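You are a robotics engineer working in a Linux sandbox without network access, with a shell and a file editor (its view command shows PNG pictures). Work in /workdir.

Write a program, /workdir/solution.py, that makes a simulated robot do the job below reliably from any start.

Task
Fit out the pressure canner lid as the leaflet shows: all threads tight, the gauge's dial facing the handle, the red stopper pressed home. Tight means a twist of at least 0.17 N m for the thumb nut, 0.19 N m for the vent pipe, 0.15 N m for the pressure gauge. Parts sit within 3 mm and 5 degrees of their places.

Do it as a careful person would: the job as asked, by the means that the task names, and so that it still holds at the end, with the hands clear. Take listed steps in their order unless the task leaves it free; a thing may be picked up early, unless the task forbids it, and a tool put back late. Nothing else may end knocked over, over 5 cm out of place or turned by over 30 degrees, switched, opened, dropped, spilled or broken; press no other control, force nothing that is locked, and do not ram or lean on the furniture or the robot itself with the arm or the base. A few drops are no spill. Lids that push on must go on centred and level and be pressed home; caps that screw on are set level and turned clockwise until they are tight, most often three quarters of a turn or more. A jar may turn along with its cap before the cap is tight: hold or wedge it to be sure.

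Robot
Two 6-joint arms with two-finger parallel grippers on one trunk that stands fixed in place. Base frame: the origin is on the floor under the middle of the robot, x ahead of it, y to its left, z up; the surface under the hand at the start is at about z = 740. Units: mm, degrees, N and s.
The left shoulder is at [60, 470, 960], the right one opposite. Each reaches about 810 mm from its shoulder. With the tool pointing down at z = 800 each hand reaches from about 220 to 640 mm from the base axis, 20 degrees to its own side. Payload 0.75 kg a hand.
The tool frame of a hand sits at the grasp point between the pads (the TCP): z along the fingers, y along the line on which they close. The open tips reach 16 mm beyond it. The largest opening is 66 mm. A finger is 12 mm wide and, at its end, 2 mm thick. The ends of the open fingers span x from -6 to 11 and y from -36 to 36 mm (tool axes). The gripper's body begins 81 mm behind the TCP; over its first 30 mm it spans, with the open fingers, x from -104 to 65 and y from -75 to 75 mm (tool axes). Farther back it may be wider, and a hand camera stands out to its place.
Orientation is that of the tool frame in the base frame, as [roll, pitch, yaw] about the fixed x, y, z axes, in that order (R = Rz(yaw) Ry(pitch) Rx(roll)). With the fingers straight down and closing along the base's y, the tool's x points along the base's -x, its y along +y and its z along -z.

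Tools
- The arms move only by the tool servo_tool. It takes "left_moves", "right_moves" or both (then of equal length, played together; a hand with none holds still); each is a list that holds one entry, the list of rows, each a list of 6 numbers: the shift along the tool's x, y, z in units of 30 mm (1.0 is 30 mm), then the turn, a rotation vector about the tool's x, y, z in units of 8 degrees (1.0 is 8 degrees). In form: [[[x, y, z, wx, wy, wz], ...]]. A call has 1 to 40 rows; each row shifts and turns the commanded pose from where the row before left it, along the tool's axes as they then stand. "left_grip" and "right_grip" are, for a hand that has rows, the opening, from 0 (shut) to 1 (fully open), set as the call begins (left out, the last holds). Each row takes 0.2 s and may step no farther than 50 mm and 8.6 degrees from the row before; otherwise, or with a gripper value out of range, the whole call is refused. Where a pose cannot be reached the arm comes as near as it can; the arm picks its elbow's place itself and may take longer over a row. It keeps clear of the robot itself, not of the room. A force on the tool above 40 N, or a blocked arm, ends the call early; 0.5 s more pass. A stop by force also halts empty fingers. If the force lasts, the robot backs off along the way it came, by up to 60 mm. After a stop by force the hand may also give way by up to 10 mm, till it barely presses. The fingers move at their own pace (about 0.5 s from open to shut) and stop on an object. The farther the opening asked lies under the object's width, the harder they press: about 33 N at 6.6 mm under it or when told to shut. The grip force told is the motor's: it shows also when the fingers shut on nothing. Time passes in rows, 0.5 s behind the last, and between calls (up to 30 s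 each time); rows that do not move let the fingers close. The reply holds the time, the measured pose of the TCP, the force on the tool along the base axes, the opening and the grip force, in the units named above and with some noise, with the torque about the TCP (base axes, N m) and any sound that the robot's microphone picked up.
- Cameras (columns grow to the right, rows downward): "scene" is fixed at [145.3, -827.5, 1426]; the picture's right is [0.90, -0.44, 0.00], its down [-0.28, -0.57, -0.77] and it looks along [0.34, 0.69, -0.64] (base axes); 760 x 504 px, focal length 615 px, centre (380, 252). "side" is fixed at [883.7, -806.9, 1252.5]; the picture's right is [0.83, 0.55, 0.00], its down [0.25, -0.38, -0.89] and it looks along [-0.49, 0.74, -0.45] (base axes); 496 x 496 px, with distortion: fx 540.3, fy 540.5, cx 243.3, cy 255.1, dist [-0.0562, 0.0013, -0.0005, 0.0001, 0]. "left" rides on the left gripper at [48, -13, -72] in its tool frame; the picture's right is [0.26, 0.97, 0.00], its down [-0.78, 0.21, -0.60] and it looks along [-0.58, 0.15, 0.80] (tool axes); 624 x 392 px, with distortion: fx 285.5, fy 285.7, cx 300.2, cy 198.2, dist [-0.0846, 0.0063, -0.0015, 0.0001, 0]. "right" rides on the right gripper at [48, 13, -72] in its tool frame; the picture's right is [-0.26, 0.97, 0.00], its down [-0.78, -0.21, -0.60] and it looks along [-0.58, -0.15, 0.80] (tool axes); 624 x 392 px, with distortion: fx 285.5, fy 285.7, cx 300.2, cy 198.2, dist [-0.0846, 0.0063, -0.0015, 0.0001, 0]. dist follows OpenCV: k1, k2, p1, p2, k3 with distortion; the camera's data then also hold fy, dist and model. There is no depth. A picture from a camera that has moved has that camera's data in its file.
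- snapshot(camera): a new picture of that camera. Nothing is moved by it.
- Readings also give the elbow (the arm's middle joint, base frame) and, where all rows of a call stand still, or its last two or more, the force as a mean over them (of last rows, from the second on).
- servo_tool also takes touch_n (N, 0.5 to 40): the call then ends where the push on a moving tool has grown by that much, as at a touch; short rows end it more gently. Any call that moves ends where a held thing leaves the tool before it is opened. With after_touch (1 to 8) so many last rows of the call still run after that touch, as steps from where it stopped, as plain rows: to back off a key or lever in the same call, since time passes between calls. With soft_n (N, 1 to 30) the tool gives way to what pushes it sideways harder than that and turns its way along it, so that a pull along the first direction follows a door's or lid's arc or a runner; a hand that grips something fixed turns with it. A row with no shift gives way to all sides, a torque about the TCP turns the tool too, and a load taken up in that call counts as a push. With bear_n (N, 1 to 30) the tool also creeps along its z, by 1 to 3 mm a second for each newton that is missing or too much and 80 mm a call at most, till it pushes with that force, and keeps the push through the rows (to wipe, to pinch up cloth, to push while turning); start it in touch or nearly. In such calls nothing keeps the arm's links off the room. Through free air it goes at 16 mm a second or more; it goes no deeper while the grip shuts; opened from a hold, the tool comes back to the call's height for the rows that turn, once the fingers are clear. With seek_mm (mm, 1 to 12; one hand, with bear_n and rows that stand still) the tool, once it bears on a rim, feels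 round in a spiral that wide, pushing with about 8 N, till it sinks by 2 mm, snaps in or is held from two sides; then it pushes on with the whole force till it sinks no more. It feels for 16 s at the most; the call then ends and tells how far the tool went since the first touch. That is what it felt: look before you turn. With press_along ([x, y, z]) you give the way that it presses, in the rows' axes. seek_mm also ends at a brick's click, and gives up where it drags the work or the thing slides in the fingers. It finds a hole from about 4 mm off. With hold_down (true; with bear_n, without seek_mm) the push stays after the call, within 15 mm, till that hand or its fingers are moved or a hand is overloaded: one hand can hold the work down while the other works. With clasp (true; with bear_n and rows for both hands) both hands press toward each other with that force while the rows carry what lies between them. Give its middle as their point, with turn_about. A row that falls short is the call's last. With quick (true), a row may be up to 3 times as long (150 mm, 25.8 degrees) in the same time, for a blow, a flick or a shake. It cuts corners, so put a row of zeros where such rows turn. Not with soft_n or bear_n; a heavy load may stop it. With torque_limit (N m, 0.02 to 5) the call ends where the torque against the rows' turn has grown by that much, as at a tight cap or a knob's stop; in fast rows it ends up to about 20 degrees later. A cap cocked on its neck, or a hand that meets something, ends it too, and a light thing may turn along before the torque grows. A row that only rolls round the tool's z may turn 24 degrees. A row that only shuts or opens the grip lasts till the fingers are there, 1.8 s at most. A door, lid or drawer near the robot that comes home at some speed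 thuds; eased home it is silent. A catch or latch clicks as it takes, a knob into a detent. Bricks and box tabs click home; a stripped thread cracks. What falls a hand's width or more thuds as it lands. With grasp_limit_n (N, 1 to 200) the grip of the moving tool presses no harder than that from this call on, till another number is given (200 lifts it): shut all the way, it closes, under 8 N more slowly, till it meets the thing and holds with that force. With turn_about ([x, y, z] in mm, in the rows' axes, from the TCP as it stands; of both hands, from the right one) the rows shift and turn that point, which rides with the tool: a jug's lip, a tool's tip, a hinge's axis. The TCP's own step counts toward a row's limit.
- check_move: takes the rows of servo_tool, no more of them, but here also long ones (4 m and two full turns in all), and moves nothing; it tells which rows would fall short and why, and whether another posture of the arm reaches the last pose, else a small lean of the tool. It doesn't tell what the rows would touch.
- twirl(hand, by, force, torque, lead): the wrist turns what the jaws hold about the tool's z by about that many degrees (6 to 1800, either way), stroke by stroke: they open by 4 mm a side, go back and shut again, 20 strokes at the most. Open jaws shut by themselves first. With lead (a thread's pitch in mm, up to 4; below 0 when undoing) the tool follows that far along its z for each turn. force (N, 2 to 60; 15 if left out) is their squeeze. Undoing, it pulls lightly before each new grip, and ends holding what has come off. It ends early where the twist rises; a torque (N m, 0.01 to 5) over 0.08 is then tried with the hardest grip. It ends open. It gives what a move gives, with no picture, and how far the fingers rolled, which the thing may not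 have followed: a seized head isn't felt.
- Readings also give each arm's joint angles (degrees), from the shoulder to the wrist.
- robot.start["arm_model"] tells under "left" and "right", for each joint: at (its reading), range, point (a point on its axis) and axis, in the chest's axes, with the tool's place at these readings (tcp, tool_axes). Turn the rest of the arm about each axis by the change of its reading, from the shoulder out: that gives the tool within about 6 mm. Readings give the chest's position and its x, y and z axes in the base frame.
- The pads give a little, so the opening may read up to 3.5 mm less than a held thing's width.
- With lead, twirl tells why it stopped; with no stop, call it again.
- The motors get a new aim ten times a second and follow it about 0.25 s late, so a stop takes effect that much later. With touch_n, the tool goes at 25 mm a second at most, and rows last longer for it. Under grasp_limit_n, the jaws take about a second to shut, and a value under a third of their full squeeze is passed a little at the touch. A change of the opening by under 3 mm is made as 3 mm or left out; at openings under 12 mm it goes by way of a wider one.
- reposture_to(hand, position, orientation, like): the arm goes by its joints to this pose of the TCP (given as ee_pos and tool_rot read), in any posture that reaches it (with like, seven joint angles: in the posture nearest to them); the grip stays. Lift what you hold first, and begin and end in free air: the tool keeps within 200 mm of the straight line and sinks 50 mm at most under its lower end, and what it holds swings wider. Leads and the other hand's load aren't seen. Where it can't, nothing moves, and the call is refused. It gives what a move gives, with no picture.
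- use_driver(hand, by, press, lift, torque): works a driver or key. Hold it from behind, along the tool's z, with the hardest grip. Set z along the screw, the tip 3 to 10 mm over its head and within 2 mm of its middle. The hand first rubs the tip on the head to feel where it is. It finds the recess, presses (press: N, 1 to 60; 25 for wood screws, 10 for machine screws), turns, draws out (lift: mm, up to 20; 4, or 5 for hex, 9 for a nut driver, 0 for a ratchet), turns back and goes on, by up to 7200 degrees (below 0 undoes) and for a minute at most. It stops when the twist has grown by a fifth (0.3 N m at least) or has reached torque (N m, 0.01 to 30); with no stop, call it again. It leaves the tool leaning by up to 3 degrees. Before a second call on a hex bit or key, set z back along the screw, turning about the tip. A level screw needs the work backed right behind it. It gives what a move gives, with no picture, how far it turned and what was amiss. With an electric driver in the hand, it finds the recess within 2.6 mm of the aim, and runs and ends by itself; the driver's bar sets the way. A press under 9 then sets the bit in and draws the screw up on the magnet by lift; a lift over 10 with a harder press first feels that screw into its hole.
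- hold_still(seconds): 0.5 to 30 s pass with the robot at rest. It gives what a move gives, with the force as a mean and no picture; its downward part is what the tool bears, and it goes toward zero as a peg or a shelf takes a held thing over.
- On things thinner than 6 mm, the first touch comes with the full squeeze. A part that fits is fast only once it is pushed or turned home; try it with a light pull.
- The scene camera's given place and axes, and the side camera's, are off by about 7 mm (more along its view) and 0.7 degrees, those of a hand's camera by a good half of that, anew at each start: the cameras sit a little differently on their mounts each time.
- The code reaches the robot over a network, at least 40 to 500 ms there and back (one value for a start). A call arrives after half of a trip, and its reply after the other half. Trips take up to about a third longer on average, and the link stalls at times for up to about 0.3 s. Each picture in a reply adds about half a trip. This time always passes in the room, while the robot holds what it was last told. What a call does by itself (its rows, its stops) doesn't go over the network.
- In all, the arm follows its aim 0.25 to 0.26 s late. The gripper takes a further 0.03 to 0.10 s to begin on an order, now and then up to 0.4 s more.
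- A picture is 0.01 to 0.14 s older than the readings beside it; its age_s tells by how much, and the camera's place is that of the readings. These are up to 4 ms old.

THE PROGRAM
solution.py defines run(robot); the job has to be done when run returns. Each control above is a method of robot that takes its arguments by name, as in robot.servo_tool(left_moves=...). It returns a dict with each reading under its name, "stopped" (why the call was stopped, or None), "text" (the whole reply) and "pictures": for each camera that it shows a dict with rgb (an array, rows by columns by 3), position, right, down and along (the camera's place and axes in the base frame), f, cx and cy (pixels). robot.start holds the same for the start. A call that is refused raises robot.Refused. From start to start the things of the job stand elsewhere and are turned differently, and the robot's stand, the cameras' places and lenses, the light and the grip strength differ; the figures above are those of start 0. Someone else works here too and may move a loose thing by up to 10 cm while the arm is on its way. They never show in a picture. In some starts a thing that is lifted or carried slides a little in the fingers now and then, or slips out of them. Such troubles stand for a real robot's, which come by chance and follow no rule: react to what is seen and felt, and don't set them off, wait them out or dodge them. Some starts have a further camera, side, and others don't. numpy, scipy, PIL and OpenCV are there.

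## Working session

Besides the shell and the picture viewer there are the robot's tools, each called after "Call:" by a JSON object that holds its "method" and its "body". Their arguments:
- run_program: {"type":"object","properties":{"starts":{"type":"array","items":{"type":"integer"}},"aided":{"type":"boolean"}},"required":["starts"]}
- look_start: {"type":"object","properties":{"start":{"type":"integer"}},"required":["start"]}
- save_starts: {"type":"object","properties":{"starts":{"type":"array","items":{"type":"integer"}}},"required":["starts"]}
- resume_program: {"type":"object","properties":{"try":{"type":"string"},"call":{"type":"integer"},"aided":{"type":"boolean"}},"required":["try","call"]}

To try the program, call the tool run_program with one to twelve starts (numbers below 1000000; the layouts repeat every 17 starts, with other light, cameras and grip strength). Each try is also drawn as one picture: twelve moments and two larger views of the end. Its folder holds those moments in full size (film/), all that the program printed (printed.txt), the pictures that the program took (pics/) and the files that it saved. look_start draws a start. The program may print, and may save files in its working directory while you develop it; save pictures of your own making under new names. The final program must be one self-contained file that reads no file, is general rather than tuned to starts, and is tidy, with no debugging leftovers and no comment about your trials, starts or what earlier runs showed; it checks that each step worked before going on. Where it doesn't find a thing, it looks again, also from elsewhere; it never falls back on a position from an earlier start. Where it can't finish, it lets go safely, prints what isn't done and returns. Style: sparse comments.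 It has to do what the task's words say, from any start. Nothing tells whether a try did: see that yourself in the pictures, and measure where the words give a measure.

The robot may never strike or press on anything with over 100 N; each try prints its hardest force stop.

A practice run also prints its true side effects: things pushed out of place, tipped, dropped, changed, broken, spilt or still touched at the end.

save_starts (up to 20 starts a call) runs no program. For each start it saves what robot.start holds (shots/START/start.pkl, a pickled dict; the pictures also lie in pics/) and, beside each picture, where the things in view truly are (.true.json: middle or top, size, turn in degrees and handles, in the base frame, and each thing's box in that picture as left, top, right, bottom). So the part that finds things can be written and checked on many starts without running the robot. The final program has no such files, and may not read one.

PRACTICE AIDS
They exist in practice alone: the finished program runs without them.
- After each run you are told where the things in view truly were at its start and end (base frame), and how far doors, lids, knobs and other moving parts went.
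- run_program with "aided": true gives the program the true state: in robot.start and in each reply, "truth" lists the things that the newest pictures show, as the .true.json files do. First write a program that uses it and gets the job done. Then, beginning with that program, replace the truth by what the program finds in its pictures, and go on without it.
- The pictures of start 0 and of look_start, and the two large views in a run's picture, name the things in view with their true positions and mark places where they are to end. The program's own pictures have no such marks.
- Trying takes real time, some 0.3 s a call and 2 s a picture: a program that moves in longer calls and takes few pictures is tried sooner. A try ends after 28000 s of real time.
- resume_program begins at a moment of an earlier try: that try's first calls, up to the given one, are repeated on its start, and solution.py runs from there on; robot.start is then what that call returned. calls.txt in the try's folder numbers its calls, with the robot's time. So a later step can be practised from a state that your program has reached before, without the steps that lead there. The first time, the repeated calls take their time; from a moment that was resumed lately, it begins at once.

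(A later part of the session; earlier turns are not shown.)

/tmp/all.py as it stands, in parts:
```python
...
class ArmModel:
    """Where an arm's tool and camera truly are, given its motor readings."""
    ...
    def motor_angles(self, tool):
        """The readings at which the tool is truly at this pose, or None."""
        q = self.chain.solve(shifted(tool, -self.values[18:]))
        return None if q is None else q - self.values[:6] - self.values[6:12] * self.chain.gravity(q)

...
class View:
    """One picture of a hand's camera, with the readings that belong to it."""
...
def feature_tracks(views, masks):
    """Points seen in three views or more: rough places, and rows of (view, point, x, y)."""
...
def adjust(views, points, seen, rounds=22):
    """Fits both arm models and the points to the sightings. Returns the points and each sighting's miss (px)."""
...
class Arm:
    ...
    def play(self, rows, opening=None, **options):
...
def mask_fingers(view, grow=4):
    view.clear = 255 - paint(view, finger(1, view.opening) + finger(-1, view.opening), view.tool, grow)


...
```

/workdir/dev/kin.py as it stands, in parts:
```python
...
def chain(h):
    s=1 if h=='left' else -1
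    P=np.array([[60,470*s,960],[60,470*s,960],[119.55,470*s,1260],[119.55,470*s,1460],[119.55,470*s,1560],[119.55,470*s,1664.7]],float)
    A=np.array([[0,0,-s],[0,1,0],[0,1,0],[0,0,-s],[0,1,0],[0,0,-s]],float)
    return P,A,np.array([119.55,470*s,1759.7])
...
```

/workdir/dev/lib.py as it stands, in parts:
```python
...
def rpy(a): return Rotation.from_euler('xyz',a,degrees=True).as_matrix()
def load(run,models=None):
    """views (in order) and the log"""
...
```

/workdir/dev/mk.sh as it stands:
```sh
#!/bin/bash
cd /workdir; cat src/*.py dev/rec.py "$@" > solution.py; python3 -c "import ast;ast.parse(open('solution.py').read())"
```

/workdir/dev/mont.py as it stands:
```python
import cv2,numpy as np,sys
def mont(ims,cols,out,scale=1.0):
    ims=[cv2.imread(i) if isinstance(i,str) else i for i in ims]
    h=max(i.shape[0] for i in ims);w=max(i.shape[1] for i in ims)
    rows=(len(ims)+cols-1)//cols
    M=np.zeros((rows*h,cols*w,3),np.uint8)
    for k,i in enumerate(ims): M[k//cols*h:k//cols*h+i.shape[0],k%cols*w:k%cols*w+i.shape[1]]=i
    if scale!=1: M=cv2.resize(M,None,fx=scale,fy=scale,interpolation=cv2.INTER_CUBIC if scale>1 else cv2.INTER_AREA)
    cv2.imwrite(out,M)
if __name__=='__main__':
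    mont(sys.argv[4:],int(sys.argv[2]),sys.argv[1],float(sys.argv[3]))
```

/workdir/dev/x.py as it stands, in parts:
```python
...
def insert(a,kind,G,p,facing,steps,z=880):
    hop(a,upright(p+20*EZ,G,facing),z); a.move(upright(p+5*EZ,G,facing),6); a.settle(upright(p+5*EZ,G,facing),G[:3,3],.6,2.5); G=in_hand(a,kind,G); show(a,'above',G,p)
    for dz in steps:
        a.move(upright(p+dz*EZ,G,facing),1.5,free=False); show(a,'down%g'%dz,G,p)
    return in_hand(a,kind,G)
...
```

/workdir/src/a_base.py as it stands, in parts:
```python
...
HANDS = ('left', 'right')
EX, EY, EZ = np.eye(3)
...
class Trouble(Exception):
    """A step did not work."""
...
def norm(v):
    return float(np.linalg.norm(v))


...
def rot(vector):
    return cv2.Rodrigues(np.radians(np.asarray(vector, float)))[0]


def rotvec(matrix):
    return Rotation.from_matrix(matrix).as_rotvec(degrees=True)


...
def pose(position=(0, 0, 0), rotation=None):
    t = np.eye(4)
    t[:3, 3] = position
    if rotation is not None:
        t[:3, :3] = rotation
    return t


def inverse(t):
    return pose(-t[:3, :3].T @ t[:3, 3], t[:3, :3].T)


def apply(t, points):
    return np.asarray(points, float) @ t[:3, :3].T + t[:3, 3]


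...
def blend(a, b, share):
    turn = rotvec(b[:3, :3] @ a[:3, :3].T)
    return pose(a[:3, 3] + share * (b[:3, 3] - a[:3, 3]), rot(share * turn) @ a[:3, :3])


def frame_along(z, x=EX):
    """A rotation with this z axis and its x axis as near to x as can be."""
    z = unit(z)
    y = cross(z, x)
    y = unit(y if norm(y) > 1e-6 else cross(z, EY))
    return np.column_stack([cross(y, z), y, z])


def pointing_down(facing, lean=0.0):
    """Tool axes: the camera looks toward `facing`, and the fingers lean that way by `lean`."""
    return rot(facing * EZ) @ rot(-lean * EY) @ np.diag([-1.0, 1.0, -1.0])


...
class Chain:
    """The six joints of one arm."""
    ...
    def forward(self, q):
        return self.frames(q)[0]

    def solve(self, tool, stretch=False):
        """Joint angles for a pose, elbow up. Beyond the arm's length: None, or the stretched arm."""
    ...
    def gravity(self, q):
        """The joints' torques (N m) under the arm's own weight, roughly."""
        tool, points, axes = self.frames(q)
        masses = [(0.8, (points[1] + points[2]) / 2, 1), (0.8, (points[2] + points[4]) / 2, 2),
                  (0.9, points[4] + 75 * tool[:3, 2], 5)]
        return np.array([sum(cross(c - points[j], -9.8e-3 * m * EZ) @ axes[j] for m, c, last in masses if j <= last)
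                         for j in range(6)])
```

```bash
cd /workdir; cat > src/c_arm.py <<'E'


# ---------------------------------------------------------------- moving an arm

FULL_OPENING = 66.0
STIFFNESS = np.array([0.75, 4.6, 4.0, 0.18, 0.65, 0.18])
SMALLEST_STEP = np.array([0.03, 0.06, 0.12, 0.08, 0.1, 0.2])


class Stopped(Trouble):
    """The robot ended a move early."""


class Friction:
    """How far each joint's aim must lead it: the middle and half-width of its dead band, learnt on the way."""

    def __init__(self, chain):
        self.chain = chain
        self.band = np.array([[0, 0.12], [0.55, 0.4], [0.1, 0.42], [0, 0.15], [-0.1, 0.25], [0, 0.22]])
        self.doubt = np.tile(np.diag([0.5, 0.3]), (6, 1, 1))

    def lead(self, q, way):
        lead = self.band[:, 0] + way * self.band[:, 1]
        lead[1] += (0.06 * way[1] - 0.13) * self.chain.gravity(q)[1]
        return lead

    def travelled(self, distance):
        self.doubt[:, 0, 0] = np.minimum(self.doubt[:, 0, 0] + 0.02 + (distance / 300) ** 2, 1.0)
        self.doubt[:, 1, 1] = np.minimum(self.doubt[:, 1, 1] + 0.004 + (distance / 1200) ** 2, 0.3)

    def learn(self, q, way, lag):
        surprise = np.clip(lag - self.lead(q, way), -0.7, 0.7)
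        for j in np.flatnonzero(way):
            seen = np.array([1.0, way[j]])
            gain = self.doubt[j] @ seen / (seen @ self.doubt[j] @ seen + 1)
            self.band[j] += gain * surprise[j]
            self.doubt[j] -= np.outer(gain, seen @ self.doubt[j])
        self.band[:, 1] = np.maximum(self.band[:, 1], 0.04)


class Arm:
    """Moves one arm to true poses."""

    def __init__(self, robot, hand):
        self.robot, self.hand, self.model = robot, hand, ArmModel(hand)
        self.chain, self.side = self.model.chain, self.model.chain.side
        self.friction, self.bias = Friction(self.chain), np.zeros(6)
        self.read(robot.start)
        self.aim, self.aim_known = self.motors.copy(), False

    def read(self, reply):
        axes = Rotation.from_euler('xyz', reply[self.hand + '_tool_rot'], degrees=True).as_matrix()
        self.motors = self.chain.solve(pose(reply[self.hand + '_ee_pos'], axes), True)
        self.opening, self.reply = float(reply[self.hand + '_grip_width']), reply
        self.force, self.torque = (np.array(reply[self.hand + name]) for name in ('_ft_force', '_ft_torque'))

    @property
    def q(self):
        return self.motors + self.bias

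    @property
    def tool(self):
        return self.model.tool(self.q)

    def look(self):
        reply = self.robot.snapshot(camera=self.hand)
        view = View(reply['pictures'][self.hand], self.model, self.opening)
        self.motors = view.q - self.bias
        return view

    def send(self, aims, opening=None, **options):
        """Plays the joints' aims as rows."""
        rows, last = [], self.chain.forward(self.aim)
        for aim in aims:
            goal = self.chain.forward(aim)
            step = inverse(last) @ goal
            shift, turn = norm(step[:3, 3]), rotvec(step[:3, :3])
            parts = int(max(shift / 49, norm(turn) / (23.5 if shift + norm(turn[:2]) < 1e-6 else 8.5))) + 1
            for target in [blend(last, goal, (k + 1) / parts) for k in range(parts)]:
                step, last = inverse(last) @ target, target
                rows.append(np.r_[step[:3, 3] / 30, rotvec(step[:3, :3]) / 8].round(9).tolist())
        if opening is not None:
            options[self.hand + '_grip'] = float(np.clip(opening / FULL_OPENING, 0, 1))
        for k in range(0, len(rows), 40):
            self.read(self.robot.servo_tool(**{self.hand + '_moves': [rows[k:k + 40]]}, **options))
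            if self.reply['stopped']:
                self.aim, self.aim_known = self.motors.copy(), False
                raise Stopped(self.reply['stopped'])
        self.aim = np.array(aims[-1])

    def anchor(self):
        """In free air: sets the commanded pose, which a stop leaves uncertain."""
        aim = self.resting()
        goal = self.chain.forward(aim)
        try:
            self.read(self.robot.reposture_to(
                hand=self.hand, position=goal[:3, 3].tolist(), like=np.insert(aim, 2, 0).tolist(),
                orientation=Rotation.from_matrix(goal[:3, :3]).as_euler('xyz', degrees=True).tolist()))
        except self.robot.Refused:
            return
        self.aim, self.aim_known = aim, not self.reply['stopped']

    def resting(self):
        return self.motors + self.friction.lead(self.motors, np.zeros(6))

    def follow(self, path, opening=None, free=True, rest=0, **options):
        """Runs through joint angles, one a row. Joints that need not move are left slack."""
        aims, start = [], self.tool
        last, way, run = self.motors, np.zeros(6), np.zeros(6)
        for q in np.array(path) - self.bias:
            step = q - last
            moving = np.abs(step) > SMALLEST_STEP * np.where(np.sign(step) == way, 0, 1)
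            run = np.where(moving, np.where(np.sign(step) == way, run, 0) + np.abs(step), run)
            way, last = np.where(moving, np.sign(step), way), np.where(moving, q, last)
            aims.append(last + self.friction.lead(last, way))
        self.send(aims + aims[-1:] * rest, opening, **options)
        self.friction.travelled(norm(self.tool[:3, 3] - start[:3, 3]))
        if free and self.aim_known:
            self.friction.learn(last, way * (run > 0.4) * (np.abs(step) < 2.5 + 3 * rest), self.aim - self.motors)

    def line(self, goal, pace=25.0, start=None):
        """Joint angles along a straight way of the tool."""
        start = self.tool if start is None else start
        step = inverse(start) @ goal
        parts = int(max(norm(step[:3, 3]) / pace, norm(rotvec(step[:3, :3])) / min(pace / 2, 7.5))) + 1
        path = [self.model.motor_angles(blend(start, goal, (k + 1) / parts)) for k in range(parts)]
        if any(q is None for q in path):
            raise Trouble('a pose is beyond the reach of the %s arm' % self.hand)
        return path

    def sweep(self, goal, pace=45.0, start=None):
        """Joint angles along a straight way of the joints."""
        start = self.q if start is None else start
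        tools = [self.chain.forward(start + (goal - start) * share) for share in np.linspace(0, 1, 7)]
        steps = [inverse(a) @ b for a, b in zip(tools, tools[1:])]
        parts = int(6 * max(max(norm(s[:3, 3]) / pace, norm(rotvec(s[:3, :3])) / 7.8) for s in steps)) + 1
        return [start + (goal - start) * (k + 1) / parts for k in range(parts)]

    def move(self, goal, pace=25.0, opening=None, free=True, rest=0):
        self.follow(self.line(goal, pace), opening, free, rest)

    def settle(self, goal, point=(0, 0, 0), within=0.8, height=2.0, tries=4):
        """Corrects until a point of the tool is where the goal has it."""
        for _ in range(tries):
            miss = apply(goal, point) - apply(self.tool, point)
            if norm(miss[:2]) < within and abs(miss[2]) < height and turn_between(goal, self.tool) < 1.5:
                return True
            self.move(goal, rest=1)
        return False

    def grip(self, opening, force=200.0):
        self.send([self.aim], opening, grasp_limit_n=force)
        return self.opening

    def relax(self):
        self.send([self.resting()])

    def roll(self, angle, pace=23.0):
        """Turns the wrist clockwise, as seen from behind the hand."""
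        parts = int(abs(angle) / pace) + 1
        self.send([self.aim - self.side * angle * (k + 1) / parts * np.eye(6)[5] for k in range(parts)])
E
python3 - <<'E'
import re
p='/workdir/src/a_base.py'; s=open(p).read()
s=s.replace('''def frame_along(''','''def turn_between(a, b):
    return norm(rotvec(a[:3, :3] @ b[:3, :3].T))


def frame_along(''')
open(p,'w').write(s)
E
cat > dev/e12.py <<'E'
SURVEY=[(300,510,1000,35,-10,0),(340,420,970,-30,-10,-25),(380,410,990,-90,-25,-5),(420,460,980,-90,-5,-5),(560,400,1000,-10,15,0),(520,280,980,-60,-30,25),(490,230,950,-80,-15,15),(450,10,930,-80,35,-10),(260,0,970,-100,-15,0),(380,0,1010,30,-30,-25),(450,160,990,50,-30,-10),(430,330,1010,50,-25,-25),(250,100,980,-20,-5,-5),(230,80,960,20,35,-25)]
def experiment(r):
    arms={h:Arm(r,h) for h in HANDS}
    def to(a,T): a.follow(a.sweep(a.model.motor_angles(T)))
    park=lambda a: to(a,pose([250,450*a.side,1030],pointing_down(0)))
    for a in arms.values(): a.anchor(); park(a)
    r.snapshot(camera='scene')
    for a in arms.values():
        for x,y,z,f,l,b in SURVEY:
            to(a,pose([x,y*a.side,z],rot(f*a.side*EZ)@rot(b*a.side*EX)@pointing_down(0,l))); a.look()
        park(a)
E
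dev/mk.sh dev/e12.py; python3 - <<'E'
exec(open('/workdir/dev/lib.py').read())
exec(open('/workdir/dev/e12.py').read())
ch=Chain('left')
for x,y,z,f,l,b in SURVEY: print(ch.solve(pose([x,y,z],rot(f*EZ)@rot(b*EX)@pointing_down(0,l))))
E
```

```text
[-12.58 -14.42 117.66   3.81  86.03  21.85]
[ -0.76   2.41 108.89  15.6   90.75 -35.83]
[ 23.27   3.54 103.01 -20.93  88.42 -64.48]
[  4.15   5.46  98.98  -4.68  80.94 -85.11]
[ 7.74 19.18 76.72  0.63 69.1  -2.41]
[ 35.02  42.14  48.95 -34.48 106.48 -22.99]
[ 37.54  28.92  72.13 -21.33  80.97 -36.71]
[ 40.69  38.3   64.69  33.82  58.27 -49.52]
[ 69.86  45.99  36.86  -7.95 110.01 -32.02]
[43.96 33.22 59.   36.85 75.89 61.72]
[26.42 25.9  72.44 31.84 81.25 68.88]
[  4.1    3.54 102.27  36.25  73.51  38.07]
[59.45 12.69 89.12  7.16 78.97 37.81]
[ 83.93   8.08 109.82 -48.64  58.51 137.18]
```

Call:
{"method": "run_program", "body": {"starts": [0,1,2,3,4,5,6,8,9,10,11,12], "aided": true}}

```text
start 0: the program ran to its end; ended at 93 s after 63 calls; force stops 0; side effects: none; picture: runs/014_start0/film.png
truly, at the start (base frame, mm): canner lid middle [506.0, -105.0, 780.0], turned -87.0 degrees; bridge handle middle [603.0, 233.0, 767.0], turned -69.0 degrees; sealing washer middle [475.0, 210.0, 759.0], turned -90.0 degrees; sealing washer middle [475.0, 150.0, 759.0], turned -90.0 degrees; pressure regulator middle [484.0, -402.0, 773.0], turned 86.0 degrees; weight ring middle [378.0, -349.0, 755.0], turned 147.0 degrees; weight ring middle [595.0, -336.0, 755.0], turned -7.0 degrees; thumb nut middle [507.0, 78.0, 758.0], turned -60.0 degrees; thumb nut middle [433.0, 33.0, 748.0], turned -170.0 degrees; vent pipe middle [319.0, 294.0, 749.0], turned -63.0 degrees; pressure gauge middle [392.0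, -464.0, 761.0], turned -67.0 degrees; safety stopper middle [534.0, 247.0, 759.0], turned -128.0 degrees; canner parts board middle [505.0, -380.0, 749.0], turned -90.0 degrees; canner parts board middle [505.0, 180.0, 751.0], turned -90.0 degrees
truly, at the end (base frame, mm): canner lid middle [506.0, -105.0, 780.0], turned -87.0 degrees; bridge handle middle [603.0, 233.0, 767.0], turned -69.0 degrees; sealing washer middle [475.0, 210.0, 759.0], turned -90.0 degrees; sealing washer middle [475.0, 150.0, 759.0], turned -90.0 degrees; pressure regulator middle [484.0, -402.0, 773.0], turned 86.0 degrees; weight ring middle [378.0, -349.0, 755.0], turned 147.0 degrees; weight ring middle [595.0, -336.0, 755.0], turned -7.0 degrees; thumb nut middle [507.0, 78.0, 758.0], turned -60.0 degrees; thumb nut middle [433.0, 33.0, 748.0], turned -170.0 degrees; vent pipe middle [319.0, 294.0, 749.0], turned -63.0 degrees; pressure gauge middle [392.0, -464.0, 761.0], turned -67.0 degrees; safety stopper middle [534.0, 247.0, 759.0], turned -128.0 degrees; canner parts board middle [505.0, -380.0, 749.0], turned -90.0 degrees

start 1: the program ran to its end; ended at 85 s after 63 calls; force stops 0; side effects: none; picture: runs/014_start1/film.png
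truly, at the start (base frame, mm): canner lid middle [399.0, -92.0, 780.0], turned -92.0 degrees; bridge handle middle [532.0, 213.0, 763.0], turned 51.0 degrees; sealing washer middle [375.0, 210.0, 759.0], turned -90.0 degrees; sealing washer middle [375.0, 150.0, 759.0], turned -90.0 degrees; pressure regulator middle [410.0, -452.0, 773.0], turned -167.0 degrees; weight ring middle [320.0, -344.0, 755.0], turned -40.0 degrees; weight ring middle [423.0, -337.0, 755.0], turned -77.0 degrees; thumb nut middle [368.0, 299.0, 754.0], turned -31.0 degrees; thumb nut middle [283.0, 187.0, 758.0], turned -144.0 degrees; vent pipe middle [278.0, 266.0, 759.0], turned 99.0 degrees; pressure gauge middle [490.0, -378.0, 761.0], turned 42.0 degrees; safety stopper middle [280.0, 95.0, 759.0], turned 110.0 degrees; canner parts board middle [405.0, 180.0, 751.0], turned -90.0 degrees; canner parts board middle [383.0, -376.0, 749.0], turned -94.0 degrees
truly, at the end (base frame, mm): canner lid middle [399.0, -92.0, 780.0], turned -92.0 degrees; bridge handle middle [532.0, 213.0, 763.0], turned 51.0 degrees; sealing washer middle [375.0, 210.0, 759.0], turned -90.0 degrees; sealing washer middle [375.0, 150.0, 759.0], turned -90.0 degrees; pressure regulator middle [410.0, -452.0, 773.0], turned -167.0 degrees; weight ring middle [320.0, -344.0, 755.0], turned -40.0 degrees; weight ring middle [423.0, -337.0, 755.0], turned -77.0 degrees; thumb nut middle [368.0, 299.0, 754.0], turned -31.0 degrees; thumb nut middle [283.0, 187.0, 758.0], turned -144.0 degrees; vent pipe middle [278.0, 266.0, 759.0], turned 99.0 degrees; pressure gauge middle [490.0, -378.0, 761.0], turned 42.0 degrees; safety stopper middle [280.0, 95.0, 759.0], turned 110.0 degrees; canner parts board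 middle [383.0, -376.0, 749.0], turned -94.0 degrees; canner parts board middle [405.0, 180.0, 751.0], turned -90.0 degrees

start 2: the program ran to its end; ended at 91 s after 63 calls; force stops 0; side effects: none; picture: runs/014_start2/film.png
truly, at the start (base frame, mm): canner lid middle [450.0, -7.0, 780.0], turned -90.0 degrees; bridge handle middle [562.0, 345.0, 767.0], turned -120.0 degrees; sealing washer middle [425.0, 310.0, 759.0], turned -90.0 degrees; sealing washer middle [425.0, 250.0, 759.0], turned -90.0 degrees; pressure regulator middle [433.0, -389.0, 773.0], turned -94.0 degrees; weight ring middle [308.0, -299.0, 755.0], turned 176.0 degrees; weight ring middle [497.0, -291.0, 755.0], turned 12.0 degrees; thumb nut middle [294.0, 193.0, 753.0], turned 161.0 degrees; thumb nut middle [346.0, 401.0, 753.0], turned -68.0 degrees; vent pipe middle [490.0, 231.0, 759.0], turned 25.0 degrees; pressure gauge middle [345.0, -231.0, 761.0], turned 60.0 degrees; safety stopper middle [415.0, 176.0, 759.0], turned -97.0 degrees; canner parts board middle [455.0, -280.0, 749.0], turned -90.0 degrees; canner parts board middle [455.0, 280.0, 751.0], turned -90.0 degrees; canner lid leaflet middle [723.0, 26.0, 873.0], turned -89.0 degrees
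truly, at the end (base frame, mm): canner lid middle [450.0, -7.0, 780.0], turned -90.0 degrees; bridge handle middle [562.0, 345.0, 767.0], turned -120.0 degrees; sealing washer middle [425.0, 310.0, 759.0], turned -90.0 degrees; sealing washer middle [425.0, 250.0, 759.0], turned -90.0 degrees; pressure regulator middle [433.0, -389.0, 773.0], turned -94.0 degrees; weight ring middle [308.0, -299.0, 755.0], turned 176.0 degrees; weight ring middle [497.0, -291.0, 755.0], turned 12.0 degrees; thumb nut middle [294.0, 193.0, 753.0], turned 161.0 degrees; thumb nut middle [346.0, 401.0, 753.0], turned -68.0 degrees; vent pipe middle [490.0, 231.0, 759.0], turned 25.0 degrees; pressure gauge middle [345.0, -231.0, 761.0], turned 60.0 degrees; safety stopper middle [415.0, 176.0, 759.0], turned -97.0 degrees; canner parts board middle [455.0, 280.0, 751.0], turned -90.0 degrees; canner parts board middle [455.0, -280.0, 749.0], turned -90.0 degrees

start 3: the program ran to its end; ended at 86 s after 63 calls; force stops 0; side effects: none; picture: runs/014_start3/film.png
truly, at the start (base frame, mm): canner lid middle [516.0, -2.0, 780.0], turned -86.0 degrees; bridge handle middle [679.0, 291.0, 763.0], turned 24.0 degrees; sealing washer middle [475.0, 310.0, 759.0], turned -90.0 degrees; sealing washer middle [475.0, 250.0, 759.0], turned -90.0 degrees; pressure regulator middle [563.0, -233.0, 773.0], turned -133.0 degrees; weight ring middle [409.0, -313.0, 755.0], turned -6.0 degrees; weight ring middle [479.0, -366.0, 755.0], turned 175.0 degrees; thumb nut middle [421.0, 193.0, 758.0], turned 143.0 degrees; thumb nut middle [360.0, 252.0, 758.0], turned -14.0 degrees; vent pipe middle [417.0, 378.0, 759.0], turned -16.0 degrees; pressure gauge middle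 [543.0, -387.0, 761.0], turned 169.0 degrees; safety stopper middle [518.0, 263.0, 759.0], turned -130.0 degrees; canner parts board middle [505.0, 280.0, 751.0], turned -90.0 degrees; canner parts board middle [505.0, -280.0, 749.0], turned -90.0 degrees
truly, at the end (base frame, mm): canner lid middle [516.0, -2.0, 780.0], turned -86.0 degrees; bridge handle middle [679.0, 291.0, 763.0], turned 24.0 degrees; sealing washer middle [475.0, 310.0, 759.0], turned -90.0 degrees; sealing washer middle [475.0, 250.0, 759.0], turned -90.0 degrees; pressure regulator middle [563.0, -233.0, 773.0], turned -133.0 degrees; weight ring middle [409.0, -313.0, 755.0], turned -6.0 degrees; weight ring middle [479.0, -366.0, 755.0], turned 175.0 degrees; thumb nut middle [421.0, 193.0, 758.0], turned 143.0 degrees; thumb nut middle [360.0, 252.0, 758.0], turned -14.0 degrees; vent pipe middle [417.0, 378.0, 759.0], turned -16.0 degrees; pressure gauge middle [543.0, -387.0, 761.0], turned 169.0 degrees; safety stopper middle [518.0, 263.0, 759.0], turned -130.0 degrees; canner parts board middle [505.0, 280.0, 751.0], turned -90.0 degrees; canner parts board middle [505.0, -280.0, 749.0], turned -90.0 degrees

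start 4: the program ran to its end; ended at 86 s after 63 calls; force stops 0; side effects: none; picture: runs/014_start4/film.png
truly, at the start (base frame, mm): canner lid middle [449.0, 50.0, 780.0], turned -86.0 degrees; bridge handle middle [530.0, 371.0, 767.0], turned 168.0 degrees; sealing washer middle [423.0, 365.0, 759.0], turned -89.0 degrees; sealing washer middle [424.0, 305.0, 759.0], turned -89.0 degrees; pressure regulator middle [588.0, -210.0, 773.0], turned 165.0 degrees; weight ring middle [428.0, -333.0, 755.0], turned 11.0 degrees; weight ring middle [330.0, -238.0, 755.0], turned 32.0 degrees; thumb nut middle [457.0, 247.0, 758.0], turned 145.0 degrees; thumb nut middle [306.0, 367.0, 758.0], turned 85.0 degrees; vent pipe middle [366.0, 489.0, 749.0], turned 41.0 degrees; pressure gauge middle [507.0, -226.0, 761.0], turned -52.0 degrees; safety stopper middle [370.0, 228.0, 759.0], turned -140.0 degrees; canner parts board middle [436.0, -232.0, 749.0], turned -95.0 degrees; canner parts board middle [454.0, 336.0, 751.0], turned -89.0 degrees; canner lid leaflet middle [727.0, 5.0, 873.0], turned -89.0 degrees
truly, at the end (base frame, mm): canner lid middle [449.0, 50.0, 780.0], turned -86.0 degrees; bridge handle middle [530.0, 371.0, 767.0], turned 168.0 degrees; sealing washer middle [423.0, 365.0, 759.0], turned -89.0 degrees; sealing washer middle [424.0, 305.0, 759.0], turned -89.0 degrees; pressure regulator middle [588.0, -210.0, 773.0], turned 165.0 degrees; weight ring middle [428.0, -333.0, 755.0], turned 11.0 degrees; weight ring middle [330.0, -238.0, 755.0], turned 32.0 degrees; thumb nut middle [457.0, 247.0, 758.0], turned 145.0 degrees; thumb nut middle [306.0, 367.0, 758.0], turned 85.0 degrees; vent pipe middle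 [366.0, 489.0, 749.0], turned 41.0 degrees; pressure gauge middle [507.0, -226.0, 761.0], turned -52.0 degrees; safety stopper middle [370.0, 228.0, 759.0], turned -140.0 degrees; canner parts board middle [454.0, 336.0, 751.0], turned -89.0 degrees; canner parts board middle [436.0, -232.0, 749.0], turned -95.0 degrees

start 5: the program ran to its end; ended at 83 s after 63 calls; force stops 0; side effects: none; picture: runs/014_start5/film.png
truly, at the start (base frame, mm): canner lid middle [458.0, -47.0, 780.0], turned -172.0 degrees; bridge handle middle [642.0, 274.0, 757.0], turned -108.0 degrees; sealing washer middle [404.0, 285.0, 759.0], turned -83.0 degrees; sealing washer middle [411.0, 226.0, 759.0], turned -83.0 degrees; pressure regulator middle [312.0, -295.0, 773.0], turned -163.0 degrees; weight ring middle [453.0, -402.0, 755.0], turned 133.0 degrees; weight ring middle [393.0, -289.0, 755.0], turned 1.0 degrees; thumb nut middle [465.0, 345.0, 758.0], turned 120.0 degrees; thumb nut middle [299.0, 208.0, 758.0], turned -113.0 degrees; vent pipe middle [296.0, 330.0, 759.0], turned 99.0 degrees; pressure gauge middle [330.0, -385.0, 761.0], turned 173.0 degrees; safety stopper middle [330.0, 165.0, 759.0], turned -23.0 degrees; canner parts board middle [451.0, -335.0, 749.0], turned -93.0 degrees; canner parts board middle [438.0, 259.0, 751.0], turned -83.0 degrees; canner lid leaflet middle [730.0, -87.0, 873.0], turned -91.0 degrees
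truly, at the end (base frame, mm): canner lid middle [458.0, -47.0, 780.0], turned -172.0 degrees; bridge handle middle [642.0, 274.0, 757.0], turned -108.0 degrees; sealing washer middle [404.0, 285.0, 759.0], turned -83.0 degrees; sealing washer middle [411.0, 226.0, 759.0], turned -83.0 degrees; pressure regulator middle [312.0, -295.0, 773.0], turned -163.0 degrees; weight ring middle [453.0, -402.0, 755.0], turned 133.0 degrees; weight ring middle [393.0, -289.0, 755.0], turned 1.0 degrees; thumb nut middle [465.0, 345.0, 758.0], turned 120.0 degrees; thumb nut middle [299.0, 208.0, 758.0], turned -113.0 degrees; vent pipe middle [296.0, 330.0, 759.0], turned 99.0 degrees; pressure gauge middle [330.0, -385.0, 761.0], turned 173.0 degrees; safety stopper middle [330.0, 165.0, 759.0], turned -23.0 degrees; canner parts board middle [451.0, -335.0, 749.0], turned -93.0 degrees; canner parts board middle [438.0, 259.0, 751.0], turned -83.0 degrees

start 6: the program ran to its end; ended at 98 s after 63 calls; force stops 0; side effects: none; picture: runs/014_start6/film.png
truly, at the start (base frame, mm): canner lid middle [495.0, -6.0, 780.0], turned -87.0 degrees; bridge handle middle [665.0, 314.0, 763.0], turned -99.0 degrees; sealing washer middle [474.0, 321.0, 759.0], turned -88.0 degrees; sealing washer middle [476.0, 261.0, 759.0], turned -88.0 degrees; pressure regulator middle [487.0, -231.0, 773.0], turned 47.0 degrees; weight ring middle [559.0, -351.0, 755.0], turned -58.0 degrees; weight ring middle [413.0, -370.0, 755.0], turned -69.0 degrees; thumb nut middle [341.0, 364.0, 753.0], turned -48.0 degrees; thumb nut middle [458.0, 408.0, 754.0], turned -37.0 degrees; vent pipe middle [527.0, 365.0, 759.0], turned 19.0 degrees; pressure gauge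 middle [631.0, -321.0, 761.0], turned -24.0 degrees; safety stopper middle [365.0, 252.0, 759.0], turned -60.0 degrees; canner parts board middle [505.0, 291.0, 751.0], turned -88.0 degrees; canner parts board middle [505.0, -280.0, 749.0], turned -90.0 degrees
truly, at the end (base frame, mm): canner lid middle [495.0, -6.0, 780.0], turned -87.0 degrees; bridge handle middle [665.0, 314.0, 763.0], turned -99.0 degrees; sealing washer middle [474.0, 321.0, 759.0], turned -88.0 degrees; sealing washer middle [476.0, 261.0, 759.0], turned -88.0 degrees; pressure regulator middle [487.0, -231.0, 773.0], turned 47.0 degrees; weight ring middle [559.0, -351.0, 755.0], turned -58.0 degrees; weight ring middle [413.0, -370.0, 755.0], turned -69.0 degrees; thumb nut middle [341.0, 364.0, 753.0], turned -48.0 degrees; thumb nut middle [458.0, 408.0, 754.0], turned -37.0 degrees; vent pipe middle [527.0, 365.0, 759.0], turned 19.0 degrees; pressure gauge middle [631.0, -321.0, 761.0], turned -24.0 degrees; safety stopper middle [365.0, 252.0, 759.0], turned -60.0 degrees; canner parts board middle [505.0, 291.0, 751.0], turned -88.0 degrees; canner parts board middle [505.0, -280.0, 749.0], turned -90.0 degrees

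start 8: the program ran to its end; ended at 112 s after 63 calls; force stops 0; side effects: none; picture: runs/014_start8/film.png
truly, at the start (base frame, mm): canner lid middle [522.0, -8.0, 780.0], turned -89.0 degrees; bridge handle middle [619.0, 283.0, 767.0], turned -76.0 degrees; sealing washer middle [480.0, 298.0, 759.0], turned -92.0 degrees; sealing washer middle [477.0, 238.0, 759.0], turned -92.0 degrees; pressure regulator middle [643.0, -306.0, 773.0], turned -55.0 degrees; weight ring middle [411.0, -282.0, 755.0], turned 87.0 degrees; weight ring middle [403.0, -363.0, 755.0], turned -177.0 degrees; thumb nut middle [345.0, 263.0, 753.0], turned -136.0 degrees; thumb nut middle [474.0, 361.0, 758.0], turned 73.0 degrees; vent pipe middle [408.0, 329.0, 759.0], turned -168.0 degrees; pressure gauge middle [495.0, -317.0, 761.0], turned 154.0 degrees; safety stopper middle [452.0, 183.0, 759.0], turned -175.0 degrees; canner parts board middle [506.0, -282.0, 749.0], turned -91.0 degrees; canner parts board middle [509.0, 266.0, 751.0], turned -92.0 degrees; canner lid leaflet middle [778.0, 27.0, 873.0], turned -89.0 degrees
truly, at the end (base frame, mm): canner lid middle [522.0, -8.0, 780.0], turned -89.0 degrees; bridge handle middle [619.0, 283.0, 767.0], turned -76.0 degrees; sealing washer middle [480.0, 298.0, 759.0], turned -92.0 degrees; sealing washer middle [477.0, 238.0, 759.0], turned -92.0 degrees; pressure regulator middle [643.0, -306.0, 773.0], turned -55.0 degrees; weight ring middle [411.0, -282.0, 755.0], turned 87.0 degrees; weight ring middle [403.0, -363.0, 755.0], turned -177.0 degrees; thumb nut middle [345.0, 263.0, 753.0], turned -136.0 degrees; thumb nut middle [474.0, 361.0, 758.0], turned 73.0 degrees; vent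 pipe middle [408.0, 329.0, 759.0], turned -168.0 degrees; pressure gauge middle [495.0, -317.0, 761.0], turned 154.0 degrees; safety stopper middle [452.0, 183.0, 759.0], turned -175.0 degrees; canner parts board middle [506.0, -282.0, 749.0], turned -91.0 degrees; canner parts board middle [509.0, 266.0, 751.0], turned -92.0 degrees

start 9: the program ran to its end; ended at 87 s after 63 calls; force stops 0; side effects: none; picture: runs/014_start9/film.png
truly, at the start (base frame, mm): canner lid middle [468.0, -52.0, 780.0], turned -89.0 degrees; bridge handle middle [556.0, 304.0, 767.0], turned -59.0 degrees; sealing washer middle [421.0, 266.0, 759.0], turned -89.0 degrees; sealing washer middle [422.0, 206.0, 759.0], turned -89.0 degrees; pressure regulator middle [381.0, -289.0, 773.0], turned 125.0 degrees; weight ring middle [477.0, -345.0, 755.0], turned 6.0 degrees; weight ring middle [360.0, -405.0, 755.0], turned -107.0 degrees; thumb nut middle [293.0, 161.0, 753.0], turned -163.0 degrees; thumb nut middle [333.0, 115.0, 753.0], turned 8.0 degrees; vent pipe middle [383.0, 239.0, 759.0], turned 80.0 degrees; pressure gauge middle [547.0, -412.0, 761.0], turned -141.0 degrees; safety stopper middle [405.0, 167.0, 759.0], turned -157.0 degrees; canner parts board middle [457.0, -329.0, 749.0], turned -92.0 degrees; canner parts board middle [452.0, 237.0, 751.0], turned -89.0 degrees; canner lid leaflet middle [719.0, 19.0, 873.0], turned -91.0 degrees
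truly, at the end (base frame, mm): canner lid middle [468.0, -52.0, 780.0], turned -89.0 degrees; bridge handle middle [556.0, 304.0, 767.0], turned -59.0 degrees; sealing washer middle [421.0, 266.0, 759.0], turned -89.0 degrees; sealing washer middle [422.0, 206.0, 759.0], turned -89.0 degrees; pressure regulator middle [381.0, -289.0, 773.0], turned 125.0 degrees; weight ring middle [477.0, -345.0, 755.0], turned 6.0 degrees; weight ring middle [360.0, -405.0, 755.0], turned -107.0 degrees; thumb nut middle [293.0, 161.0, 753.0], turned -163.0 degrees; thumb nut middle [333.0, 115.0, 753.0], turned 8.0 degrees; vent pipe middle [383.0, 239.0, 759.0], turned 80.0 degrees; pressure gauge middle [547.0, -412.0, 761.0], turned -141.0 degrees; safety stopper middle [405.0, 167.0, 759.0], turned -157.0 degrees; canner parts board middle [457.0, -329.0, 749.0], turned -92.0 degrees; canner parts board middle [452.0, 237.0, 751.0], turned -89.0 degrees

start 10: the program ran to its end; ended at 111 s after 63 calls; force stops 0; side effects: none; picture: runs/014_start10/film.png
truly, at the start (base frame, mm): canner lid middle [491.0, 1.0, 780.0], turned 86.0 degrees; bridge handle middle [693.0, 314.0, 762.0], turned 54.0 degrees; sealing washer middle [475.0, 310.0, 759.0], turned -90.0 degrees; sealing washer middle [475.0, 250.0, 759.0], turned -90.0 degrees; pressure regulator middle [494.0, -259.0, 773.0], turned -166.0 degrees; weight ring middle [357.0, -329.0, 755.0], turned -95.0 degrees; weight ring middle [481.0, -385.0, 755.0], turned 28.0 degrees; thumb nut middle [357.0, 271.0, 758.0], turned 37.0 degrees; thumb nut middle [405.0, 177.0, 758.0], turned -1.0 degrees; vent pipe middle [540.0, 381.0, 759.0], turned -5.0 degrees; pressure gauge middle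 [426.0, -311.0, 761.0], turned -112.0 degrees; safety stopper middle [472.0, 360.0, 759.0], turned 100.0 degrees; canner parts board middle [505.0, -280.0, 749.0], turned -90.0 degrees; canner parts board middle [505.0, 280.0, 751.0], turned -90.0 degrees; canner lid leaflet middle [783.0, -84.0, 873.0], turned -87.0 degrees
truly, at the end (base frame, mm): canner lid middle [491.0, 1.0, 780.0], turned 86.0 degrees; bridge handle middle [693.0, 314.0, 762.0], turned 54.0 degrees; sealing washer middle [475.0, 310.0, 759.0], turned -90.0 degrees; sealing washer middle [475.0, 250.0, 759.0], turned -90.0 degrees; pressure regulator middle [494.0, -259.0, 773.0], turned -166.0 degrees; weight ring middle [357.0, -329.0, 755.0], turned -95.0 degrees; weight ring middle [481.0, -385.0, 755.0], turned 28.0 degrees; thumb nut middle [357.0, 271.0, 758.0], turned 37.0 degrees; thumb nut middle [405.0, 177.0, 758.0], turned -1.0 degrees; vent pipe middle [540.0, 381.0, 759.0], turned -5.0 degrees; pressure gauge middle [426.0, -311.0, 761.0], turned -112.0 degrees; safety stopper middle [472.0, 360.0, 759.0], turned 100.0 degrees; canner parts board middle [505.0, 280.0, 751.0], turned -90.0 degrees; canner parts board middle [505.0, -280.0, 749.0], turned -90.0 degrees

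start 11: the program ran to its end; ended at 89 s after 63 calls; force stops 0; side effects: none; picture: runs/014_start11/film.png
truly, at the start (base frame, mm): canner lid middle [525.0, -100.0, 780.0], turned -90.0 degrees; bridge handle middle [682.0, 209.0, 763.0], turned 141.0 degrees; sealing washer middle [473.0, 207.0, 759.0], turned -91.0 degrees; sealing washer middle [472.0, 147.0, 759.0], turned -91.0 degrees; pressure regulator middle [542.0, -483.0, 773.0], turned -164.0 degrees; weight ring middle [480.0, -397.0, 755.0], turned -18.0 degrees; weight ring middle [561.0, -381.0, 755.0], turned 62.0 degrees; thumb nut middle [312.0, 124.0, 748.0], turned -104.0 degrees; thumb nut middle [395.0, 78.0, 758.0], turned -3.0 degrees; vent pipe middle [383.0, 291.0, 754.0], turned 106.0 degrees; pressure gauge middle [624.0, -378.0, 761.0], turned 70.0 degrees; safety stopper middle [555.0, 265.0, 759.0], turned 21.0 degrees; canner parts board middle [503.0, 176.0, 751.0], turned -91.0 degrees; canner parts board middle [499.0, -374.0, 749.0], turned -93.0 degrees
truly, at the end (base frame, mm): canner lid middle [525.0, -100.0, 780.0], turned -90.0 degrees; bridge handle middle [682.0, 209.0, 763.0], turned 141.0 degrees; sealing washer middle [473.0, 207.0, 759.0], turned -91.0 degrees; sealing washer middle [472.0, 147.0, 759.0], turned -91.0 degrees; pressure regulator middle [542.0, -483.0, 773.0], turned -164.0 degrees; weight ring middle [480.0, -397.0, 755.0], turned -18.0 degrees; weight ring middle [561.0, -381.0, 755.0], turned 62.0 degrees; thumb nut middle [312.0, 124.0, 748.0], turned -104.0 degrees; thumb nut middle [395.0, 78.0, 758.0], turned -3.0 degrees; vent pipe middle [383.0, 291.0, 754.0], turned 106.0 degrees; pressure gauge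 middle [624.0, -378.0, 761.0], turned 70.0 degrees; safety stopper middle [555.0, 265.0, 759.0], turned 21.0 degrees; canner parts board middle [499.0, -374.0, 749.0], turned -93.0 degrees

start 12: the program ran to its end; ended at 86 s after 63 calls; force stops 0; side effects: none; picture: runs/014_start12/film.png
truly, at the start (base frame, mm): canner lid middle [451.0, -3.0, 780.0], turned -91.0 degrees; bridge handle middle [576.0, 344.0, 767.0], turned 136.0 degrees; sealing washer middle [427.0, 320.0, 759.0], turned -92.0 degrees; sealing washer middle [425.0, 260.0, 759.0], turned -92.0 degrees; pressure regulator middle [308.0, -312.0, 773.0], turned 177.0 degrees; weight ring middle [592.0, -272.0, 755.0], turned 96.0 degrees; weight ring middle [582.0, -384.0, 755.0], turned -92.0 degrees; thumb nut middle [430.0, 195.0, 758.0], turned 134.0 degrees; thumb nut middle [273.0, 337.0, 748.0], turned 98.0 degrees; vent pipe middle [355.0, 209.0, 759.0], turned -161.0 degrees; pressure gauge middle [477.0, -360.0, 761.0], turned -26.0 degrees; safety stopper middle [480.0, 275.0, 759.0], turned 110.0 degrees; canner parts board middle [456.0, 289.0, 751.0], turned -92.0 degrees; canner parts board middle [455.0, -280.0, 749.0], turned -90.0 degrees; canner lid leaflet middle [728.0, 12.0, 873.0], turned -90.0 degrees
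truly, at the end (base frame, mm): canner lid middle [451.0, -3.0, 780.0], turned -91.0 degrees; bridge handle middle [576.0, 344.0, 767.0], turned 136.0 degrees; sealing washer middle [427.0, 320.0, 759.0], turned -92.0 degrees; sealing washer middle [425.0, 260.0, 759.0], turned -92.0 degrees; pressure regulator middle [308.0, -312.0, 773.0], turned 177.0 degrees; weight ring middle [592.0, -272.0, 755.0], turned 96.0 degrees; weight ring middle [582.0, -384.0, 755.0], turned -92.0 degrees; thumb nut middle [430.0, 195.0, 758.0], turned 134.0 degrees; thumb nut middle [273.0, 337.0, 748.0], turned 98.0 degrees; vent pipe middle [355.0, 209.0, 759.0], turned -161.0 degrees; pressure gauge middle [477.0, -360.0, 761.0], turned -26.0 degrees; safety stopper middle [480.0, 275.0, 759.0], turned 110.0 degrees; canner parts board middle [456.0, 289.0, 751.0], turned -92.0 degrees; canner parts board middle [455.0, -280.0, 749.0], turned -90.0 degrees
```

```bash
cd /workdir; ls -l --time-style=full-iso runs/014*/log.pkl | awk '{print $7,$9}'; python3 dev/mont.py v/m.png 4 0.6 $(ls runs/014_start0/pics/*left.png | sort -t/ -k4 -n | tail -14)
```

```text
20:29:55.906991576 runs/014_start0/log.pkl
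20:30:10.428856765 runs/014_start1/log.pkl
20:30:25.054307389 runs/014_start10/log.pkl
20:29:54.090743490 runs/014_start11/log.pkl
20:30:10.265565571 runs/014_start12/log.pkl
20:30:30.453566536 runs/014_start2/log.pkl
20:29:56.239440802 runs/014_start3/log.pkl
20:29:56.990162540 runs/014_start4/log.pkl
20:30:20.665566068 runs/014_start5/log.pkl
20:30:31.029566564 runs/014_start6/log.pkl
20:30:20.191946733 runs/014_start8/log.pkl
20:30:23.815923794 runs/014_start9/log.pkl
```

View /workdir/v/m.png

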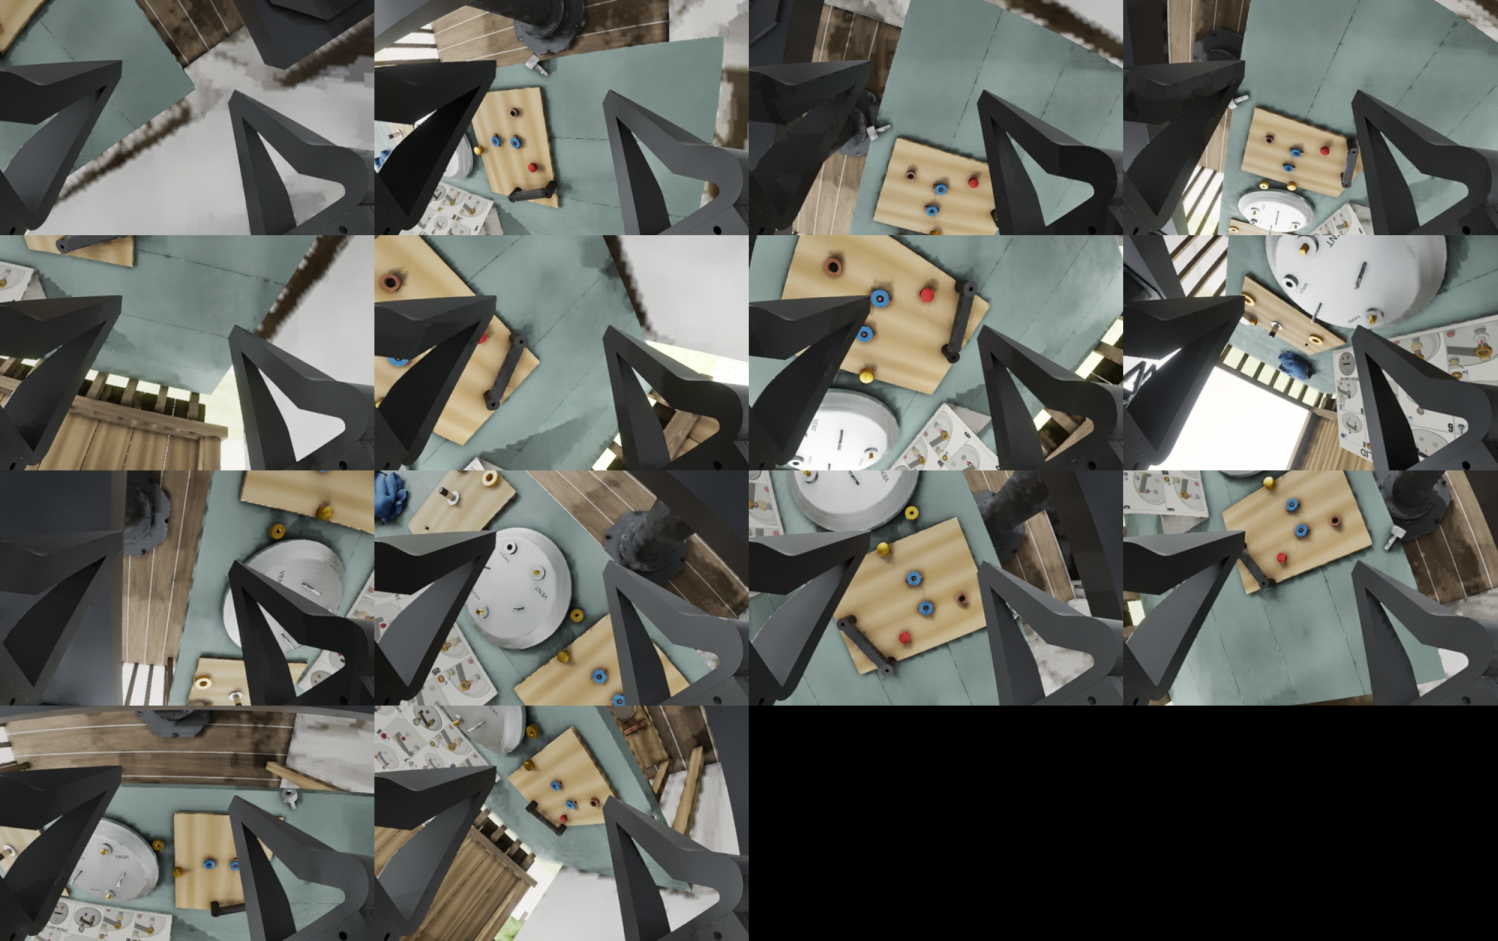

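```bash
cd /workdir; cat > dev/cal_all.py <<'E'
exec(open('/workdir/dev/lib.py').read())
cv2.setNumThreads(1)
for s in map(int,sys.argv[1:]):
    V,L,mod=load(glob.glob('runs/01[45]_start%d'%s)[0]); V=[v for k,v in enumerate(V) if k%14 not in(0,4)]
    t=time.time()
    for v in V: mask_fingers(v,12)
    P,S=feature_tracks(V,[v.clear>0 for v in V]); t1=time.time(); P,e,play,C=adjust(V,P,S)
    good=np.bincount(S[e<1,1].astype(int),minlength=len(P))>=3
    B={h:[] for h in HANDS}
    for v in V:
        d=L['log'][v.call-2][2]; h=v.model.hand; B[h].append(v.q-v.model.chain.solve(pose(d[h+'_ee_pos'],rpy(d[h+'_tool_rot']))))
    print(s,'pts',len(P),good.sum(),'med %.2f inl %.2f'%(np.median(e),(e<1.2).mean()),'min/view',np.bincount(S[e<1.2,0].astype(int),minlength=24).min(),'play %.3f %.2f'%(np.degrees(play[:,:3]).std(),play[:,3:].std()),'t %.0f %.0f'%(t1-t,time.time()-t1),'bias',np.mean(B['left'],0)[:5],'sd',np.std(B['left'],0)[:5])
    pickle.dump(dict(cal={h:mod[h].values for h in HANDS},P=P[good]),open('dev/data/cal%d.pkl'%s,'wb'))
E
mkdir -p dev/data
```

```text
(no output)
```

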